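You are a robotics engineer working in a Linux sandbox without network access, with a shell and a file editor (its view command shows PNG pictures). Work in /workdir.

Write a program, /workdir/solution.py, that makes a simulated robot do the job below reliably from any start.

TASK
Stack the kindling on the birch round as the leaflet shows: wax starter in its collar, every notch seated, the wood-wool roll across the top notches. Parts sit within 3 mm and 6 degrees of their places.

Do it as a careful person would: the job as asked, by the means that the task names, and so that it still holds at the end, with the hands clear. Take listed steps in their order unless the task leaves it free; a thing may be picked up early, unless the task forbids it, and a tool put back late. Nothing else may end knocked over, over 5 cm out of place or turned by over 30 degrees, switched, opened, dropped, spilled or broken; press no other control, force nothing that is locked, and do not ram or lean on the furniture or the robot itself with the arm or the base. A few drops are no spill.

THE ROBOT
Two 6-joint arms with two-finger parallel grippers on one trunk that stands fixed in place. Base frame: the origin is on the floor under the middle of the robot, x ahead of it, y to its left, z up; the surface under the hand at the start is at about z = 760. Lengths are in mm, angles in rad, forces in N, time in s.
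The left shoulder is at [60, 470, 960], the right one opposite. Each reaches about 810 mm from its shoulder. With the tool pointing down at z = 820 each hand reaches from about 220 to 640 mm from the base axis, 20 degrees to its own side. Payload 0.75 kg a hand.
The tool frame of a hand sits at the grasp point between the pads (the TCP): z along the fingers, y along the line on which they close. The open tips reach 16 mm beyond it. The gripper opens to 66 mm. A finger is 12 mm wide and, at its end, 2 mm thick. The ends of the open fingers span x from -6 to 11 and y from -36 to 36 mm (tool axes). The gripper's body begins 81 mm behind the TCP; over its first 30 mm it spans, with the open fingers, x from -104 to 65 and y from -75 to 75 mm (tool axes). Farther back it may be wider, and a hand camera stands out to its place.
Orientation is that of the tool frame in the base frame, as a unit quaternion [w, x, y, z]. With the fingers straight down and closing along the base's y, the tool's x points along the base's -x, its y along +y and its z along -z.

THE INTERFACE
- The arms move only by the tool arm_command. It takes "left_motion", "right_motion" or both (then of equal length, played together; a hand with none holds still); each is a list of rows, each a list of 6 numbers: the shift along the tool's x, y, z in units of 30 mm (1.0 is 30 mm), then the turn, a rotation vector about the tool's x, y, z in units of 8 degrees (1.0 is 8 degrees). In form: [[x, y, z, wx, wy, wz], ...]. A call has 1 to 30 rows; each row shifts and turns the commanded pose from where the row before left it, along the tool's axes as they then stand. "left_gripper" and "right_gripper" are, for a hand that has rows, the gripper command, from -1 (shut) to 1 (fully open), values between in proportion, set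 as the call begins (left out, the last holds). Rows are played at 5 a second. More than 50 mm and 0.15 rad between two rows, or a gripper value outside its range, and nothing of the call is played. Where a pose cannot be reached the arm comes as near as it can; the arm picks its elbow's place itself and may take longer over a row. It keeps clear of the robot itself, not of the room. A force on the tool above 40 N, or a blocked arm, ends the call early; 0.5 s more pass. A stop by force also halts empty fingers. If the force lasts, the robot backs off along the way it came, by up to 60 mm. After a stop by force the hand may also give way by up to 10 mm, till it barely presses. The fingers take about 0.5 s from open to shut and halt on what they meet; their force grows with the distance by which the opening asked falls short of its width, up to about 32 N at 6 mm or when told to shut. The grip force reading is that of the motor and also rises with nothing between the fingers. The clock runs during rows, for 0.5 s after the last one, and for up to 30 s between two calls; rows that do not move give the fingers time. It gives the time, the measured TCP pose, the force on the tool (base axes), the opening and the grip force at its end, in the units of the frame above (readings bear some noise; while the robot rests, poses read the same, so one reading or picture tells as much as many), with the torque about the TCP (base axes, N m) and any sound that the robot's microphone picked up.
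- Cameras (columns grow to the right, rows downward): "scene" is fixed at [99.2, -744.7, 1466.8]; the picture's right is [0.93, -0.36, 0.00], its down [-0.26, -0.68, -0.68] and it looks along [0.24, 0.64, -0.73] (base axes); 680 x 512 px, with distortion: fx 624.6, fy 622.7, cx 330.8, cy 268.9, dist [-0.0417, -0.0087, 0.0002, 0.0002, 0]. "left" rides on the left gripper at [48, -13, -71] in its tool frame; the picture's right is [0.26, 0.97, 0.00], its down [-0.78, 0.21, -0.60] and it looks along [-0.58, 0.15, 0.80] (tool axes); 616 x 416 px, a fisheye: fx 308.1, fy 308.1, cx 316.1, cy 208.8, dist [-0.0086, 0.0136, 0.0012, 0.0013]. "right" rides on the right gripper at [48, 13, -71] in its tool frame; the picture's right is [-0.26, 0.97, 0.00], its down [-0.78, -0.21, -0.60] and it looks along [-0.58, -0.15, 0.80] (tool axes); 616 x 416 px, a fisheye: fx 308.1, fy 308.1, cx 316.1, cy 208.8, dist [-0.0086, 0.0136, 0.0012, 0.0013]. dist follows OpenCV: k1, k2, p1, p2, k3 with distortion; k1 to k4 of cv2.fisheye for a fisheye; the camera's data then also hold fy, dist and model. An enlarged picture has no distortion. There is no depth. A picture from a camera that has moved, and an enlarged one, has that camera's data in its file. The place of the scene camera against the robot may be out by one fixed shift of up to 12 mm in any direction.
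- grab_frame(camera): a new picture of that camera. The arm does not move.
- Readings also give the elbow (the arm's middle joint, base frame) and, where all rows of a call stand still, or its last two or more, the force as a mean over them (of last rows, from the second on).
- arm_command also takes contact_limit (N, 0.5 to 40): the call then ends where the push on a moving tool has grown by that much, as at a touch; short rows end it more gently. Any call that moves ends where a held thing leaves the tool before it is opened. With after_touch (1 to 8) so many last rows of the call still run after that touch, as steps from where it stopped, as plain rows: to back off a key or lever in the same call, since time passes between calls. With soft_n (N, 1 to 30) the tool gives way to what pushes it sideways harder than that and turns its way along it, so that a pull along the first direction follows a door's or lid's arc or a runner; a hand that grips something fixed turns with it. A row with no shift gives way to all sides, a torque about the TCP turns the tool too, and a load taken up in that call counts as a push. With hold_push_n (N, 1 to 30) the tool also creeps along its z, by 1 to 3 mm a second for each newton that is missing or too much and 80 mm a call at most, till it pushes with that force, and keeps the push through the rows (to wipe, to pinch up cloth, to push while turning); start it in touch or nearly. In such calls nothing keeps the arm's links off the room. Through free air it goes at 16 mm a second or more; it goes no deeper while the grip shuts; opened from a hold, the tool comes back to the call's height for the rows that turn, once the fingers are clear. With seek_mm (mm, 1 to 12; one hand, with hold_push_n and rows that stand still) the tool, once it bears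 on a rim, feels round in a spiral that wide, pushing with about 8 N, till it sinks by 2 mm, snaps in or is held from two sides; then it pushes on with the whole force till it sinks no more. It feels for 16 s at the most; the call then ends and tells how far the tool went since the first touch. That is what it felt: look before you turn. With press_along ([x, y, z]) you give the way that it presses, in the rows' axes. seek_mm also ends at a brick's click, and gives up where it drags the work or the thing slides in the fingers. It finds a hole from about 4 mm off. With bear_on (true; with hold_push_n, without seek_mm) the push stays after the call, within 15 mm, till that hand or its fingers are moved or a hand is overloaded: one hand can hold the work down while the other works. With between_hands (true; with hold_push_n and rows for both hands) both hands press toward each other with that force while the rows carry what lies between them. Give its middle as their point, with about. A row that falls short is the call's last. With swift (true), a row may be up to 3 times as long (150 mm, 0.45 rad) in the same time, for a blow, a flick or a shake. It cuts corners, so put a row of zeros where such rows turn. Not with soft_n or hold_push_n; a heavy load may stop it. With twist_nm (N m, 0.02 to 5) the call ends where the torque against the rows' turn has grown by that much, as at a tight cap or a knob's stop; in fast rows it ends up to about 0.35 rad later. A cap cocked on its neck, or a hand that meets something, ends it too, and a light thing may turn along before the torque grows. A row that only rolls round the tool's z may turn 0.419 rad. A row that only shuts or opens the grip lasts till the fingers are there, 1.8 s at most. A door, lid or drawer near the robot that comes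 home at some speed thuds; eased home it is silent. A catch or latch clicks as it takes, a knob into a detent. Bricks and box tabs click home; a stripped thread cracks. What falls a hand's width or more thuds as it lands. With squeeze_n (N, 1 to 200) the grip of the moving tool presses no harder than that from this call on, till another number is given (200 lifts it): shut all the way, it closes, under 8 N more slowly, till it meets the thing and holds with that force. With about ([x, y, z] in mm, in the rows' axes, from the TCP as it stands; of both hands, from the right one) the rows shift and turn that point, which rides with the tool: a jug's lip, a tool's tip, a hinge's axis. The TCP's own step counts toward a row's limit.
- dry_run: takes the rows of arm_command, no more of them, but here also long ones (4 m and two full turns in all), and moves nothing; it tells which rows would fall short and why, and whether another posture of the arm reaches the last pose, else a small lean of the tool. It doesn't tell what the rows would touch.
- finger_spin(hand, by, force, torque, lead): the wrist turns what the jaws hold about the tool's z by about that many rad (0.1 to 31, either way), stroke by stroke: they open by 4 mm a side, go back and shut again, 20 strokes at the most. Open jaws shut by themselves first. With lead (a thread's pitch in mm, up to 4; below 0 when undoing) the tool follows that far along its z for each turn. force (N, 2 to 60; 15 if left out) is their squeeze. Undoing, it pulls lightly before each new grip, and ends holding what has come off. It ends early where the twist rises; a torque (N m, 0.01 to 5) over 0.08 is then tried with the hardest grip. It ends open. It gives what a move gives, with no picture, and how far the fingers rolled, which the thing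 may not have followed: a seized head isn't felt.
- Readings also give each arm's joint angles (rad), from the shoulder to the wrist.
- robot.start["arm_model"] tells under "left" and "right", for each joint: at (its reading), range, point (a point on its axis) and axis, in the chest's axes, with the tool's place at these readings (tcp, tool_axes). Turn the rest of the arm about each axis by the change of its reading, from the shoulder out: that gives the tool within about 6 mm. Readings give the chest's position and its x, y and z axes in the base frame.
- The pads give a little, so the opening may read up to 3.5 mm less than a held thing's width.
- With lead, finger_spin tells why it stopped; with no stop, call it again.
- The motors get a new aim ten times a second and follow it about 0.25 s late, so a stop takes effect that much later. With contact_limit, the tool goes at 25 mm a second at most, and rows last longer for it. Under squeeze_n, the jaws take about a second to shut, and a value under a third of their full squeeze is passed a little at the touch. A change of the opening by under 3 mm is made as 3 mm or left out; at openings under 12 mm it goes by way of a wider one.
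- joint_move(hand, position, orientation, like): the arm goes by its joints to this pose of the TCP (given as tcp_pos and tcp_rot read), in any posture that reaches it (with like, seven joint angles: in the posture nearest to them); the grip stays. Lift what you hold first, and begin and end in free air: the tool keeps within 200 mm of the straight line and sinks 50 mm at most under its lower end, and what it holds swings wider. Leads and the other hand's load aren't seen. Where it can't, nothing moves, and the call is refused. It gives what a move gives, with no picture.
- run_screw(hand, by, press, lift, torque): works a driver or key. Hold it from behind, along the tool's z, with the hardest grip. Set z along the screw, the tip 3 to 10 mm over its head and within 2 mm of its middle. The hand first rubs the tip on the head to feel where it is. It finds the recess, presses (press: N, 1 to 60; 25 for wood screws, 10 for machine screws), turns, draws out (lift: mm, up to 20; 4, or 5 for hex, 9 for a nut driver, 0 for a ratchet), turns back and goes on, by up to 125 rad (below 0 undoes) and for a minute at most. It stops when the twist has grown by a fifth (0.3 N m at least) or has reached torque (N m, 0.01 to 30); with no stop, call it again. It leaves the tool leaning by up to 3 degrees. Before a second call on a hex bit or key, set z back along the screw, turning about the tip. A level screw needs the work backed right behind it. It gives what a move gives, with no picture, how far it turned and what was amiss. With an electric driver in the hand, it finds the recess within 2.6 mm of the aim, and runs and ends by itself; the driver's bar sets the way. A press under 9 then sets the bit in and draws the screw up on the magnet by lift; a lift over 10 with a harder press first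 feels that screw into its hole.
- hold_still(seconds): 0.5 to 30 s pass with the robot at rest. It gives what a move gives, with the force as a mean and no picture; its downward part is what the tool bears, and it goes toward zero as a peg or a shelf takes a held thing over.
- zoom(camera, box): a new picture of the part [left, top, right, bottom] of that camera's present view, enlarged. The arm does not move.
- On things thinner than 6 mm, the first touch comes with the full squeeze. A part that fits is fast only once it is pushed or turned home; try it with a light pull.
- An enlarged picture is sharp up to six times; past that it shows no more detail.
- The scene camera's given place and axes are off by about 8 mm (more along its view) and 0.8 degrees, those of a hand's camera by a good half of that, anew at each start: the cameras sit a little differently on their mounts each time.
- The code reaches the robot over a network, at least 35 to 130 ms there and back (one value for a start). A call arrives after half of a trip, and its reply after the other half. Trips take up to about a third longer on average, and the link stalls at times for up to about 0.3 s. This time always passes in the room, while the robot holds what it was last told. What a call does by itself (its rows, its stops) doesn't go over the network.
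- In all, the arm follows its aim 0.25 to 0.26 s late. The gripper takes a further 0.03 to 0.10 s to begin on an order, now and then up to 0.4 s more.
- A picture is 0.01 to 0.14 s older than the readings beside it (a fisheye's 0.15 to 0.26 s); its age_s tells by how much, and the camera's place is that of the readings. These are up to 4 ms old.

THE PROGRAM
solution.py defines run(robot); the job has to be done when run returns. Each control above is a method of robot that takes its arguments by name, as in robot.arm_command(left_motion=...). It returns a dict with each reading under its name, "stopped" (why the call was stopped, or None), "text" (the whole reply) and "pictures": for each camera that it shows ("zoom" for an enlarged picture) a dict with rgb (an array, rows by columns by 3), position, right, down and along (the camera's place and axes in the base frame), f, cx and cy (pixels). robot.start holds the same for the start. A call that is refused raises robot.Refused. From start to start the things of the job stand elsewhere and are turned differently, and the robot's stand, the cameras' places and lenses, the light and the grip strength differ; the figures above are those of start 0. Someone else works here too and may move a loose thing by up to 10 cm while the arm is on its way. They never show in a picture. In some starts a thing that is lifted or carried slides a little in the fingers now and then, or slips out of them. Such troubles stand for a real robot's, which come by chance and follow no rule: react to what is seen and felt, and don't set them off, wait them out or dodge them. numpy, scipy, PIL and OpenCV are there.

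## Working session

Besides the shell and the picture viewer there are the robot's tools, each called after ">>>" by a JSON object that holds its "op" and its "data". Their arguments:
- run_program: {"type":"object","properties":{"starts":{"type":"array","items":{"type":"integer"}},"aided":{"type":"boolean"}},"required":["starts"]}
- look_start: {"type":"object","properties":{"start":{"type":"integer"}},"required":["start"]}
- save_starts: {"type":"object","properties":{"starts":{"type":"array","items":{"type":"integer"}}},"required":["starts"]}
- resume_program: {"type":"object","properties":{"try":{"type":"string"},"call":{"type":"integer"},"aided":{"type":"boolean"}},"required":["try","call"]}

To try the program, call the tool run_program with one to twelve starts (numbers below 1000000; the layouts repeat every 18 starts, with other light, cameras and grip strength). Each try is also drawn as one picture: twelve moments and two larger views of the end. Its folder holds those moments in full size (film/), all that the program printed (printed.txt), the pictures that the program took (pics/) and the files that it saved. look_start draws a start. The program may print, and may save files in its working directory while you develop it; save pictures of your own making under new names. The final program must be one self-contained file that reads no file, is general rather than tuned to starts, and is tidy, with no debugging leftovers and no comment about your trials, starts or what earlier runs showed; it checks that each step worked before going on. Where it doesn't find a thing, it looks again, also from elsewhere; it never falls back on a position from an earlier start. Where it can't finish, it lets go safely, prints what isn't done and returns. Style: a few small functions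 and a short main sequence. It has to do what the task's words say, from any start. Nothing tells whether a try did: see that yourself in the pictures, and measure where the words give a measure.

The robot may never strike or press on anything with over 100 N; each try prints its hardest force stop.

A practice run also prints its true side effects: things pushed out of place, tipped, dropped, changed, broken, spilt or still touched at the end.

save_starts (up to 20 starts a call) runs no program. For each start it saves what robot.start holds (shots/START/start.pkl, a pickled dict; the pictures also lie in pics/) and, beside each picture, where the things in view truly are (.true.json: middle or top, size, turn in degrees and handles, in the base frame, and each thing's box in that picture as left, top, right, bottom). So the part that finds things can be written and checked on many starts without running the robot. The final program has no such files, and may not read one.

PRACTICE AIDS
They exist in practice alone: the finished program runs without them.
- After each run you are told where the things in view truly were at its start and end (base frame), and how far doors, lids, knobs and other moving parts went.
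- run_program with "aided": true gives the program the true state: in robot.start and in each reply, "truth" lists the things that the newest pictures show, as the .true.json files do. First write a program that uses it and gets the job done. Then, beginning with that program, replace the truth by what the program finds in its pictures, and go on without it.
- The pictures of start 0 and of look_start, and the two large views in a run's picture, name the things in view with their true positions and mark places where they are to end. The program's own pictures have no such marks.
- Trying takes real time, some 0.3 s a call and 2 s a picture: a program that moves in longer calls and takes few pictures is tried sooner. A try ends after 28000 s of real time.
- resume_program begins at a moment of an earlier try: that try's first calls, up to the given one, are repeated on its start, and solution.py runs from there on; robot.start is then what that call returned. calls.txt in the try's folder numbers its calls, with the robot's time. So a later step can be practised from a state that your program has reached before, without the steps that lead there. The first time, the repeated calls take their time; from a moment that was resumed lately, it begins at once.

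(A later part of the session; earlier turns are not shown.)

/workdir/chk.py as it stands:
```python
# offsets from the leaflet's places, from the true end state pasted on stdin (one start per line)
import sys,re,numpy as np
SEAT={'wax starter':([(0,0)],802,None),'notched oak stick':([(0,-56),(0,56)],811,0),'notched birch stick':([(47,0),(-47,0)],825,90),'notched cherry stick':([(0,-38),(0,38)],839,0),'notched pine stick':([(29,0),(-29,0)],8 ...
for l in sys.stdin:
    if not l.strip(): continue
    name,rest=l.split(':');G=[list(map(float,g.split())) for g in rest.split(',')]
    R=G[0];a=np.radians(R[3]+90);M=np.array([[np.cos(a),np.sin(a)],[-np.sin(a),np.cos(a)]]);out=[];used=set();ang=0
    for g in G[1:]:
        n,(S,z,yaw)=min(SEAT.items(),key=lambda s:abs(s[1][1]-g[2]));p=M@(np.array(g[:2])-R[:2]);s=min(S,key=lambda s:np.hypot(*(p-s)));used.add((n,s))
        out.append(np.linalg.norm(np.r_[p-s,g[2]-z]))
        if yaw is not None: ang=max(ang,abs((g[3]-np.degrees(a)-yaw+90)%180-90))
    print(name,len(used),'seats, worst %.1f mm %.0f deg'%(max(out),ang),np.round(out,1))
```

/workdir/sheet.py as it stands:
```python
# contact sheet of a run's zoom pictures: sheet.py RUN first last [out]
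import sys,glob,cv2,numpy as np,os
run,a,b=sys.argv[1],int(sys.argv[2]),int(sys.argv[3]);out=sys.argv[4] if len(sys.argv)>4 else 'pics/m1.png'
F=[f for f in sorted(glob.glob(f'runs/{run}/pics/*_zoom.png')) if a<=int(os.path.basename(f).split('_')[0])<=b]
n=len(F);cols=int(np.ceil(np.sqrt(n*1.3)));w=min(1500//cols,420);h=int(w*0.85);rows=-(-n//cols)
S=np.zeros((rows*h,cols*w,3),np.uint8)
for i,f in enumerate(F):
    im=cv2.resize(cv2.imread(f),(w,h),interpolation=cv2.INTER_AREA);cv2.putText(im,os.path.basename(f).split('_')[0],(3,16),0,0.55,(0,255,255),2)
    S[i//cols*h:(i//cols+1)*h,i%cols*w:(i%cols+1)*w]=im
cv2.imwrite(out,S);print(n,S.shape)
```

>>> {"op": "run_program", "data": {"starts": [124,125,126,127,128,129]}}

```text
start 124: the program ran to its end; ended at 508 s after 305 calls; force stops 0; side effects: none; picture: runs/033_start124/film.png
truly, at the start (base frame, mm): birch round middle [407.0, 232.0, 784.0], turned -92.0 degrees; notched oak stick middle [386.0, 618.0, 776.0], turned 177.0 degrees; notched oak stick middle [377.0, -115.0, 776.0], turned 177.0 degrees; notched birch stick middle [374.0, -168.0, 776.0], turned 177.0 degrees; notched birch stick middle [382.0, 512.0, 776.0], turned 177.0 degrees; notched cherry stick middle [384.0, 565.0, 776.0], turned 177.0 degrees; notched cherry stick middle [384.0, -10.0, 776.0], turned 177.0 degrees; notched pine stick middle [381.0, -63.0, 776.0], turned 177.0 degrees; notched pine stick middle [379.0, 459.0, 776.0], turned 177.0 degrees; wax starter middle [347.0, 405.0, 777.0], turned 87.0 degrees; wood-wool roll middle [387.0, 45.0, 779.0], turned 87.0 degrees; black kindling tray middle [381.0, -61.0, 765.0], turned -93.0 degrees; green kindling tray middle [381.0, 510.0, 765.0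], turned -93.0 degrees; remote power key middle [550.0, 572.0, 784.0], slid to -0.0 (shut 0.0, open 2.0); remote louder key middle [584.0, 570.0, 784.0], slid to -0.0 (shut 0.0, open 2.0); remote channel key middle [584.0, 590.0, 784.0], slid to -0.0 (shut 0.0, open 2.0)
truly, at the end (base frame, mm): birch round middle [407.0, 232.0, 784.0], turned -92.0 degrees; notched oak stick middle [409.0, 288.0, 811.0], turned 178.0 degrees; notched oak stick middle [405.0, 176.0, 811.0], turned -2.0 degrees; notched birch stick middle [360.0, 233.0, 825.0], turned -92.0 degrees; notched birch stick middle [455.0, 230.0, 825.0], turned 88.0 degrees; notched cherry stick middle [406.0, 193.0, 839.0], turned 178.0 degrees; notched cherry stick middle [408.0, 269.0, 839.0], turned -2.0 degrees; notched pine stick middle [379.0, 232.0, 853.0], turned -92.0 degrees; notched pine stick middle [436.0, 230.0, 853.0], turned 88.0 degrees; wax starter middle [407.0, 232.0, 802.0], turned 66.0 degrees; wood-wool roll middle [407.0, 231.0, 873.0], turned 88.0 degrees; orange t-shirt middle [366.0, -376.0, 803.0], its own corners (two of the hem, then the upper outer ends) [[409.0, -295.0, 768.0], [435.0, -463.0, 778.0], [382.0, -441.0, 767.0], [365.0, -341.0, 767.0]], the middle of its top edge [308.0, -464.0, 773.0], 19% lying open; flat t-shirt basket middle [380.0, -365.0, 775.0], turned 90.0 degrees; green kindling tray middle [381.0, 510.0, 765.0], turned -93.0 degrees; mug middle [600.0, -420.0, 807.0], turned -70.0 degrees; remote power key middle [550.0, 572.0, 784.0], slid to -0.0 (shut 0.0, open 2.0)
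truly, parts that move: remote power key slides from 0 (shut) to 2 (open) mm: -0 at the start, -0 to -0 on the way, -0 at the end; remote louder key slides from 0 (shut) to 2 (open) mm: -0 at the start, -0 to -0 on the way, -0 at the end; remote channel key slides from 0 (shut) to 2 (open) mm: -0 at the start, -0 to -0 on the way, -0 at the end; right table drawer slides from 0 (shut) to 330 (open) mm: 0 at the start, 0 to 0 on the way, 0 at the end; left table drawer slides from 0 (shut) to 330 (open) mm: 0 at the start, 0 to 0 on the way, 0 at the end

start 125: the program ran to its end; ended at 638 s after 401 calls; force stops 0; side effects: none; picture: runs/033_start125/film.png
truly, at the start (base frame, mm): birch round middle [447.0, 127.0, 784.0], turned -83.0 degrees; notched oak stick middle [420.0, 518.0, 776.0], turned -180.0 degrees; notched oak stick middle [420.0, -215.0, 776.0], turned -180.0 degrees; notched birch stick middle [420.0, -268.0, 776.0], turned -180.0 degrees; notched birch stick middle [420.0, 412.0, 776.0], turned -180.0 degrees; notched cherry stick middle [420.0, 465.0, 776.0], turned -180.0 degrees; notched cherry stick middle [420.0, -109.0, 776.0], turned 180.0 degrees; notched pine stick middle [420.0, -162.0, 776.0], turned -180.0 degrees; notched pine stick middle [420.0, 359.0, 776.0], turned -180.0 degrees; wax starter middle [390.0, 303.0, 777.0], turned 90.0 degrees; wood-wool roll middle [420.0, -54.0, 779.0], turned 90.0 degrees; black kindling tray middle [420.0, -160.0, 765.0], turned -90.0 degrees; green kindling tray middle [420.0, 410.0, 765.0], turned -90.0 degrees; right table drawer middle [460.0, -200.0, 650.0], slid to 0.0 (shut 0.0, open 330.0); teaspoon middle [640.0, -240.0, 767.0], turned 170.0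 degrees; television remote middle [669.0, 480.0, 772.0], turned 180.0 degrees
truly, at the end (base frame, mm): birch round middle [447.0, 128.0, 784.0], turned -83.0 degrees; notched oak stick middle [440.0, 183.0, 811.0], turned -173.0 degrees; notched oak stick middle [455.0, 72.0, 811.0], turned 7.0 degrees; notched birch stick middle [494.0, 133.0, 825.0], turned -83.0 degrees; notched birch stick middle [401.0, 121.0, 825.0], turned 97.0 degrees; notched cherry stick middle [442.0, 165.0, 839.0], turned -173.0 degrees; notched cherry stick middle [451.0, 90.0, 839.0], turned 7.0 degrees; notched pine stick middle [476.0, 131.0, 853.0], turned -84.0 degrees; notched pine stick middle [417.0, 124.0, 853.0], turned 97.0 degrees; wax starter middle [448.0, 128.0, 802.0], turned 77.0 degrees; wood-wool roll middle [447.0, 127.0, 873.0], turned -83.0 degrees; orange t-shirt middle [416.0, -476.0, 803.0], its own corners (two of the hem, then the upper outer ends) [[459.0, -395.0, 768.0], [485.0, -563.0, 778.0], [432.0, -541.0, 767.0], [415.0, -441.0, 767.0]], the middle of its top edge [358.0, -564.0, 773.0], 19% lying open; green kindling tray middle [420.0, 410.0, 765.0], turned -90.0 degrees; flat t-shirt basket middle [430.0, -465.0, 775.0], turned 90.0 degrees; black kindling tray middle [420.0, -160.0, 765.0], turned -90.0 degrees; left table drawer middle [460.0, 500.0, 650.0], slid to 0.0 (shut 0.0, open 330.0)
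truly, parts that move: right table drawer slides from 0 (shut) to 330 (open) mm: 0 at the start, 0 to 0 on the way, 0 at the end; left table drawer slides from 0 (shut) to 330 (open) mm: 0 at the start, 0 to 0 on the way, 0 at the end; remote power key slides from 0 (shut) to 2 (open) mm: -0 at the start, -0 to -0 on the way, -0 at the end; remote quieter key slides from 0 (shut) to 2 (open) mm: -0 at the start, -0 to -0 on the way, -0 at the end; remote louder key slides from 0 (shut) to 2 (open) mm: -0 at the start, -0 to -0 on the way, -0 at the end; remote channel key slides from 0 (shut) to 2 (open) mm: -0 at the start, -0 to -0 on the way, -0 at the end
Trying again, as the oak stick has not stayed in its seat.
Trying again, as the pine stick is no longer where it was.

start 126: the program ran to its end; ended at 497 s after 311 calls; force stops 0; side effects: none; picture: runs/033_start126/film.png
truly, at the start (base frame, mm): birch round middle [388.0, -73.0, 784.0], turned -94.0 degrees; notched oak stick middle [373.0, 317.0, 776.0], turned 177.0 degrees; notched oak stick middle [370.0, -415.0, 776.0], turned -180.0 degrees; notched birch stick middle [370.0, -468.0, 776.0], turned -180.0 degrees; notched birch stick middle [368.0, 211.0, 776.0], turned 177.0 degrees; notched cherry stick middle [371.0, 264.0, 776.0], turned 177.0 degrees; notched cherry stick middle [370.0, -309.0, 776.0], turned 180.0 degrees; notched pine stick middle [370.0, -362.0, 776.0], turned -180.0 degrees; notched pine stick middle [366.0, 158.0, 776.0], turned 177.0 degrees; wax starter middle [333.0, 103.0, 777.0], turned 87.0 degrees; wood-wool roll middle [370.0, -254.0, 779.0], turned 90.0 degrees; green kindling tray middle [368.0, 209.0, 765.0], turned -93.0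 degrees; kindling leaflet middle [648.0, -92.0, 893.0], turned -85.0 degrees; black kindling tray middle [370.0, -360.0, 765.0], turned -90.0 degrees; television remote middle [619.0, 280.0, 772.0], turned 180.0 degrees; left table drawer middle [410.0, 300.0, 650.0], slid to 0.0 (shut 0.0, open 330.0)
truly, at the end (base frame, mm): birch round middle [388.0, -73.0, 784.0], turned -94.0 degrees; notched oak stick middle [392.0, -17.0, 811.0], turned -3.0 degrees; notched oak stick middle [386.0, -129.0, 811.0], turned 176.0 degrees; notched birch stick middle [436.0, -75.0, 825.0], turned -93.0 degrees; notched birch stick middle [342.0, -70.0, 825.0], turned 87.0 degrees; notched cherry stick middle [391.0, -34.0, 839.0], turned -3.0 degrees; notched cherry stick middle [387.0, -110.0, 839.0], turned 177.0 degrees; notched pine stick middle [360.0, -71.0, 853.0], turned -93.0 degrees; notched pine stick middle [418.0, -73.0, 853.0], turned 87.0 degrees; wax starter middle [389.0, -72.0, 802.0], turned 73.0 degrees; wood-wool roll middle [389.0, -72.0, 873.0], turned 87.0 degrees; green shorts middle [393.0, 528.0, 792.0], its own corners (two of the hem, then the upper outer ends) [[400.0, 572.0, 768.0], [394.0, 469.0, 767.0], [382.0, 479.0, 793.0], [348.0, 480.0, 767.0]], the middle of its top edge [403.0, 440.0, 803.0], 27% lying open; black kindling tray middle [370.0, -360.0, 765.0], turned -90.0 degrees; flat shorts basket middle [380.0, 515.0, 775.0], turned 90.0 degrees; green kindling tray middle [368.0, 209.0, 765.0], turned -93.0 degrees; orange t-shirt middle [366.0, -676.0, 803.0], its own corners (two of the hem, then the upper outer ends) [[409.0, -595.0, 768.0], [435.0, -763.0, 778.0], [382.0, -741.0, 767.0], [365.0, -641.0, 767.0]], the middle of its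 top edge [308.0, -764.0, 773.0], 19% lying open
truly, parts that move: left table drawer slides from 0 (shut) to 330 (open) mm: 0 at the start, 0 to 0 on the way, 0 at the end; remote power key slides from 0 (shut) to 2 (open) mm: -0 at the start, -0 to -0 on the way, -0 at the end; right table drawer slides from 0 (shut) to 330 (open) mm: 0 at the start, 0 to 0 on the way, 0 at the end; remote channel key slides from 0 (shut) to 2 (open) mm: -0 at the start, -0 to -0 on the way, -0 at the end; remote louder key slides from 0 (shut) to 2 (open) mm: -0 at the start, -0 to -0 on the way, -0 at the end; remote quieter key slides from 0 (shut) to 2 (open) mm: -0 at the start, -0 to -0 on the way, -0 at the end

start 127: the program ran to its end; ended at 326 s after 185 calls; force stops 1, the hardest at 48 N; side effects: none; picture: runs/033_start127/film.png
truly, at the start (base frame, mm): birch round middle [415.0, 121.0, 784.0], turned -91.0 degrees; notched oak stick middle [368.0, 518.0, 776.0], turned 179.0 degrees; notched oak stick middle [370.0, -215.0, 776.0], turned -180.0 degrees; notched birch stick middle [370.0, -268.0, 776.0], turned -180.0 degrees; notched birch stick middle [366.0, 413.0, 776.0], turned 179.0 degrees; notched cherry stick middle [367.0, 465.0, 776.0], turned 179.0 degrees; notched cherry stick middle [370.0, -109.0, 776.0], turned -180.0 degrees; notched pine stick middle [370.0, -162.0, 776.0], turned -180.0 degrees; notched pine stick middle [364.0, 360.0, 776.0], turned 179.0 degrees; wax starter middle [333.0, 304.0, 777.0], turned 89.0 degrees; wood-wool roll middle [370.0, -54.0, 779.0], turned 90.0 degrees; black kindling tray middle [370.0, -160.0, 765.0], turned -90.0 degrees; green kindling tray middle [366.0,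 411.0, 765.0], turned -91.0 degrees; remote power key middle [550.0, 472.0, 784.0], slid to -0.0 (shut 0.0, open 2.0); remote louder key middle [584.0, 470.0, 784.0], slid to -0.0 (shut 0.0, open 2.0); remote channel key middle [584.0, 490.0, 784.0], slid to -0.0 (shut 0.0, open 2.0)
truly, at the end (base frame, mm): birch round middle [415.0, 121.0, 784.0], turned -91.0 degrees; notched oak stick middle [368.0, 518.0, 776.0], turned 179.0 degrees; notched oak stick middle [373.0, -197.0, 775.0], turned 179.0 degrees; notched birch stick middle [371.0, -268.0, 776.0], turned -180.0 degrees; notched birch stick middle [366.0, 413.0, 776.0], turned 179.0 degrees; notched cherry stick middle [367.0, 466.0, 776.0], turned 179.0 degrees; notched cherry stick middle [371.0, -109.0, 776.0], turned -180.0 degrees; notched pine stick middle [393.0, -161.0, 776.0], turned -179.0 degrees; notched pine stick middle [364.0, 360.0, 776.0], turned 179.0 degrees; wax starter middle [415.0, 122.0, 802.0], turned 76.0 degrees; wood-wool roll middle [371.0, -54.0, 779.0], turned 90.0 degrees; orange t-shirt middle [366.0, -476.0, 803.0], its own corners (two of the hem, then the upper outer ends) [[409.0, -395.0, 768.0], [436.0, -562.0, 778.0], [383.0, -540.0, 767.0], [366.0, -441.0, 767.0]], the middle of its top edge [308.0, -563.0, 773.0], 19% lying open; green kindling tray middle [366.0, 411.0, 765.0], turned -91.0 degrees; flat t-shirt basket middle [380.0, -465.0, 775.0], turned 90.0 degrees; remote power key middle [550.0, 472.0, 784.0], slid to -0.0 (shut 0.0, open 2.0); black kindling tray middle [371.0, -160.0, 765.0], turned -90.0 degrees
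truly, parts that move: remote power key slides from 0 (shut) to 2 (open) mm: -0 at the start, -0 to -0 on the way, -0 at the end; remote louder key slides from 0 (shut) to 2 (open) mm: -0 at the start, -0 to -0 on the way, -0 at the end; remote channel key slides from 0 (shut) to 2 (open) mm: -0 at the start, -0 to -0 on the way, -0 at the end; left table drawer slides from 0 (shut) to 330 (open) mm: 0 at the start, 0 to 0 on the way, 0 at the end; right table drawer slides from 0 (shut) to 330 (open) mm: 0 at the start, 0 to 0 on the way, 0 at the end
Trying again, as the left arm stopped in row 4 (left hand): the held thing left the tool; the commanded pose is now the measured one.
Trying again, as the right arm stopped in row 4 (right hand): the held thing left the tool; the commanded pose is now the measured one.
Trying again, as the fingers do not get down beside the oak stick.
Trying again, as the oak stick does not lie upright.
Trying again, as the oak stick does not lie upright.
Trying again, as the oak stick does not lie upright.
Trying again, as the oak stick does not lie upright.
Trying again, as the oak stick does not lie upright.
Trying again, as the oak stick does not lie upright.
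Trying again, as the oak stick does not lie upright.
Trying again, as the oak stick does not lie upright.
Trying again, as the oak stick does not lie upright.
Trying again, as the oak stick does not lie upright.
Not finished, as the oak stick is not in its seat after 12 tries. Still to place: oak stick, oak stick, birch stick, birch stick, cherry stick, cherry stick, pine stick, pine stick, wood-wool roll.

start 128: the program ran to its end; ended at 621 s after 372 calls; force stops 0; side effects: none; picture: runs/033_start128/film.png
truly, at the start (base frame, mm): birch round middle [411.0, 117.0, 784.0], turned -87.0 degrees; notched oak stick middle [368.0, 513.0, 776.0], turned 176.0 degrees; notched oak stick middle [364.0, -218.0, 776.0], turned -178.0 degrees; notched birch stick middle [365.0, -271.0, 776.0], turned -178.0 degrees; notched birch stick middle [360.0, 407.0, 776.0], turned 176.0 degrees; notched cherry stick middle [364.0, 460.0, 776.0], turned 176.0 degrees; notched cherry stick middle [361.0, -112.0, 776.0], turned -178.0 degrees; notched pine stick middle [362.0, -165.0, 776.0], turned -178.0 degrees; notched pine stick middle [356.0, 354.0, 776.0], turned 176.0 degrees; wax starter middle [322.0, 301.0, 777.0], turned 86.0 degrees; wood-wool roll middle [359.0, -57.0, 779.0], turned 92.0 degrees; black kindling tray middle [362.0, -163.0, 765.0], turned -88.0 degrees; green kindling tray middle [360.0, 405.0, 765.0], turned -94.0 degrees; kindling leaflet middle [662.0, 120.0, 893.0], turned -91.0 degrees; teaspoon middle [590.0, -240.0, 767.0], turned 170.0 degrees; right table drawer middle [410.0, -200.0, 650.0], slid to 0.0 (shut 0.0, open 330.0)
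truly, at the end (base frame, mm): birch round middle [411.0, 117.0, 784.0], turned -87.0 degrees; notched oak stick middle [409.0, 173.0, 811.0], turned -177.0 degrees; notched oak stick middle [415.0, 61.0, 811.0], turned 3.0 degrees; notched birch stick middle [365.0, 114.0, 825.0], turned -87.0 degrees; notched birch stick middle [459.0, 119.0, 825.0], turned 93.0 degrees; notched cherry stick middle [410.0, 155.0, 839.0], turned -178.0 degrees; notched cherry stick middle [414.0, 79.0, 839.0], turned 3.0 degrees; notched pine stick middle [441.0, 117.0, 853.0], turned -87.0 degrees; notched pine stick middle [383.0, 116.0, 853.0], turned 93.0 degrees; wax starter middle [412.0, 117.0, 802.0], turned 67.0 degrees; wood-wool roll middle [411.0, 116.0, 873.0], turned 93.0 degrees; orange t-shirt middle [366.0, -476.0, 803.0], its own corners (two of the hem, then the upper outer ends) [[409.0, -395.0, 768.0], [435.0, -563.0, 778.0], [382.0, -541.0, 767.0], [365.0, -441.0, 767.0]], the middle of its top edge [308.0, -564.0, 773.0], 19% lying open; green kindling tray middle [360.0, 405.0, 765.0], turned -94.0 degrees; flat t-shirt basket middle [380.0, -465.0, 775.0], turned 90.0 degrees; remote power key middle [550.0, 472.0, 784.0], slid to -0.0 (shut 0.0, open 2.0); remote louder key middle [584.0, 470.0, 784.0], slid to -0.0 (shut 0.0, open 2.0)
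truly, parts that move: right table drawer slides from 0 (shut) to 330 (open) mm: 0 at the start, 0 to 0 on the way, 0 at the end; left table drawer slides from 0 (shut) to 330 (open) mm: 0 at the start, 0 to 0 on the way, 0 at the end; remote power key slides from 0 (shut) to 2 (open) mm: -0 at the start, -0 to -0 on the way, -0 at the end; remote louder key slides from 0 (shut) to 2 (open) mm: -0 at the start, -0 to -0 on the way, -0 at the end; remote channel key slides from 0 (shut) to 2 (open) mm: -0 at the start, -0 to -0 on the way, -0 at the end
Trying again, as the fingers have not closed on the wax starter.
Trying again, as the birch stick does not lie upright.
Trying again, as the birch stick does not lie upright.

start 129: the program ran to its end; ended at 1417 s after 641 calls; force stops 0; side effects: kindling pine0 is still touched; picture: runs/033_start129/film.png
truly, at the start (base frame, mm): birch round middle [476.0, 117.0, 784.0], turned -93.0 degrees; notched oak stick middle [470.0, 518.0, 776.0], turned -180.0 degrees; notched oak stick middle [468.0, -213.0, 776.0], turned -180.0 degrees; notched birch stick middle [468.0, -266.0, 776.0], turned -180.0 degrees; notched birch stick middle [470.0, 412.0, 776.0], turned -180.0 degrees; notched cherry stick middle [470.0, 465.0, 776.0], turned -180.0 degrees; notched cherry stick middle [468.0, -107.0, 776.0], turned -180.0 degrees; notched pine stick middle [468.0, -160.0, 776.0], turned -180.0 degrees; notched pine stick middle [470.0, 359.0, 776.0], turned -180.0 degrees; wax starter middle [440.0, 303.0, 777.0], turned 90.0 degrees; wood-wool roll middle [468.0, -52.0, 779.0], turned 90.0 degrees; black kindling tray middle [468.0, -158.0, 765.0], turned -90.0 degrees; right table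 drawer middle [510.0, -200.0, 650.0], slid to 0.0 (shut 0.0, open 330.0); green kindling tray middle [470.0, 410.0, 765.0], turned -90.0 degrees; teaspoon middle [690.0, -240.0, 767.0], turned 170.0 degrees; orange t-shirt middle [466.0, -476.0, 803.0], its own corners (two of the hem, then the upper outer ends) [[509.0, -395.0, 768.0], [535.0, -563.0, 778.0], [482.0, -541.0, 767.0], [465.0, -441.0, 767.0]], the middle of its top edge [408.0, -564.0, 773.0], 19% lying open
truly, at the end (base frame, mm): birch round middle [475.0, 118.0, 784.0], turned -93.0 degrees; notched oak stick middle [472.0, 62.0, 811.0], turned 177.0 degrees; notched oak stick middle [479.0, 174.0, 811.0], turned -3.0 degrees; notched birch stick middle [429.0, 121.0, 825.0], turned -93.0 degrees; notched birch stick middle [523.0, 116.0, 825.0], turned 87.0 degrees; notched cherry stick middle [478.0, 156.0, 839.0], turned 177.0 degrees; notched cherry stick middle [475.0, 80.0, 839.0], turned -3.0 degrees; notched pine stick middle [125.0, -4.0, 844.0], turned -91.0 degrees; notched pine stick middle [505.0, 116.0, 853.0], turned 88.0 degrees; wax starter middle [476.0, 118.0, 802.0], turned 81.0 degrees; wood-wool roll middle [468.0, -52.0, 779.0], turned 90.0 degrees; orange t-shirt middle [466.0, -477.0, 802.0], its own corners (two of the hem, then the upper outer ends) [[509.0, -395.0, 768.0], [535.0, -563.0, 778.0], [482.0, -541.0, 767.0], [465.0, -441.0, 767.0]], the middle of its top edge [408.0, -564.0, 773.0], 19% lying open; flat t-shirt basket middle [480.0, -465.0, 775.0], turned 90.0 degrees; green kindling tray middle [470.0, 410.0, 765.0], turned -90.0 degrees; black kindling tray middle [468.0, -158.0, 765.0], turned -90.0 degrees; left table drawer middle [510.0, 500.0,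 650.0], slid to 0.0 (shut 0.0, open 330.0)
truly, parts that move: right table drawer slides from 0 (shut) to 330 (open) mm: 0 at the start, 0 to 0 on the way, 0 at the end; left table drawer slides from 0 (shut) to 330 (open) mm: 0 at the start, 0 to 0 on the way, 0 at the end; remote power key slides from 0 (shut) to 2 (open) mm: -0 at the start, -0 to -0 on the way, -0 at the end; remote louder key slides from 0 (shut) to 2 (open) mm: -0 at the start, -0 to -0 on the way, -0 at the end; remote channel key slides from 0 (shut) to 2 (open) mm: -0 at the start, -0 to -0 on the way, -0 at the end
Trying again, as the birch stick is no longer where it was.
Trying again, as the birch stick is not to be seen in the fingers.
Trying again, as the birch stick is not to be seen in the fingers.
Trying again, as the birch stick is not to be seen in the fingers.
Trying again, as the birch stick is not to be seen in the fingers.
Trying again, as the birch stick is not to be seen in the fingers.
Trying again, as the birch stick is no longer where it was.
Trying again, as the birch stick is no longer where it was.
Not finished, as no pine stick is to be found. Still to place: pine stick, wood-wool roll.
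```

```bash
cd /workdir; python chk.py <<'E'
124: 407 232 784 -92, 409 288 811 178, 405 176 811 -2, 360 233 825 -92, 455 230 825 88, 406 193 839 178, 408 269 839 -2, 379 232 853 -92, 436 230 853 88, 407 232 802 66, 407 231 873 88
125: 447 128 784 -83, 440 183 811 -173, 455 72 811 7, 494 133 825 -83, 401 121 825 97, 442 165 839 -173, 451 90 839 7, 476 131 853 -84, 417 124 853 97, 448 128 802 77, 447 127 873 -83
126: 388 -73 784 -94, 392 -17 811 -3, 386 -129 811 176, 436 -75 825 -93, 342 -70 825 87, 391 -34 839 -3, 387 -110 839 177, 360 -71 853 -93, 418 -73 853 87, 389 -72 802 73, 389 -72 873 87
128: 411 117 784 -87, 409 173 811 -177, 415 61 811 3, 365 114 825 -87, 459 119 825 93, 410 155 839 -178, 414 79 839 3, 441 117 853 -87, 383 116 853 93, 412 117 802 67, 411 116 873 93
E
for r in 033_start127 033_start128 033_start129; do awk '{printf "%s", ($4=="zoom"?"Z":".")} END {print ""}' runs/$r/calls.txt; done; python sheet.py 033_start127 55 230 pics/m1.png;  python sheet.py 033_start129 130 340 pics/m2.png
```

```text
124 10 seats, worst 1.4 mm 0 deg [0.1 0.1 0.6 1.1 1.1 1.  1.4 1.  0.  1. ]
125 10 seats, worst 1.4 mm 1 deg [0.6 1.2 0.8 1.4 0.8 0.7 0.6 1.3 1.  1. ]
126 10 seats, worst 2.3 mm 1 deg [0.2 1.9 1.7 0.9 1.1 1.9 0.9 2.3 1.4 1.4]
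128 10 seats, worst 1.8 mm 1 deg [0.9 1.1 1.1 1.2 1.  1.  1.8 1.1 1.  1. ]
...Z.Z.Z..Z.Z.Z..Z.Z..Z......Z..Z.....Z..Z..Z..Z..Z..Z......Z..Z..........Z.Z..Z.......Z..Z.......Z..Z.......Z..Z.......Z..Z.......Z..Z.......Z..Z.......Z..Z.......Z..Z.......Z..Z......
...Z.Z.Z..Z.Z.Z..Z.Z..Z.......Z.Z..Z.....Z..Z.Z..Z..Z..Z.....Z.......Z..Z.....Z..Z.......Z..Z..Z..Z.....Z..Z.......Z..Z..Z..Z.....Z..Z...Z..Z...Z.Z...Z.Z..Z.Z.Z..Z.......Z..Z.......Z..Z.....Z......Z..Z.....Z..Z....Z..Z...Z..Z.....Z.......Z..Z.....Z..Z....Z..Z..Z..Z.....Z..Z......Z..Z...Z..Z.....Z.......Z..Z.....Z..Z.Z..Z..Z..Z.....Z..Z.......Z..Z..Z..Z.....Z..Z....Z..Z.
...Z.Z.Z..Z.Z.Z..Z.Z..Z.....Z..Z...Z..Z..Z..Z.....Z..Z.......Z..Z..Z..Z.....Z.......Z..Z.....Z..Z.....Z..Z...Z..Z.....Z.......Z.Z..Z..Z.Z.Z.Z.Z.Z.Z..Z.....Z..Z.......Z.Z......Z..Z.....Z.Z......Z..Z.....Z.Z......Z..Z.....Z..Z.Z......Z..Z.....Z..Z.Z......Z..Z.....Z..Z....Z..Z...Z.Z...Z.Z..Z.Z..Z.Z..Z.Z.Z..Z.Z.Z..Z.Z.Z.Z..Z.Z..Z.Z.Z.Z.Z..Z.Z.Z..Z.Z..Z..Z.Z..Z..Z.Z..Z.Z.Z.Z..Z.Z.Z.Z.Z..Z.Z.Z..Z..Z.....Z..Z....Z..Z..Z..Z.....Z.......Z..Z.....Z..Z.......Z..Z..Z..Z.....Z..Z...Z..Z...Z..Z.....Z.......Z.Z.Z..Z.....Z..Z..Z..Z..Z.Z...Z.Z..Z.Z..Z.Z..Z.Z.Z..Z.Z.Z..Z.Z..Z.Z.Z.Z..Z.Z.Z.Z.Z..Z.Z.Z..Z.Z..Z.Z..Z.Z..Z.Z..Z.Z.Z..Z.Z.Z..Z.Z.Z.Z..Z.Z.Z.Z.
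27 (1060, 1500, 3)
50 (846, 1494, 3)
```

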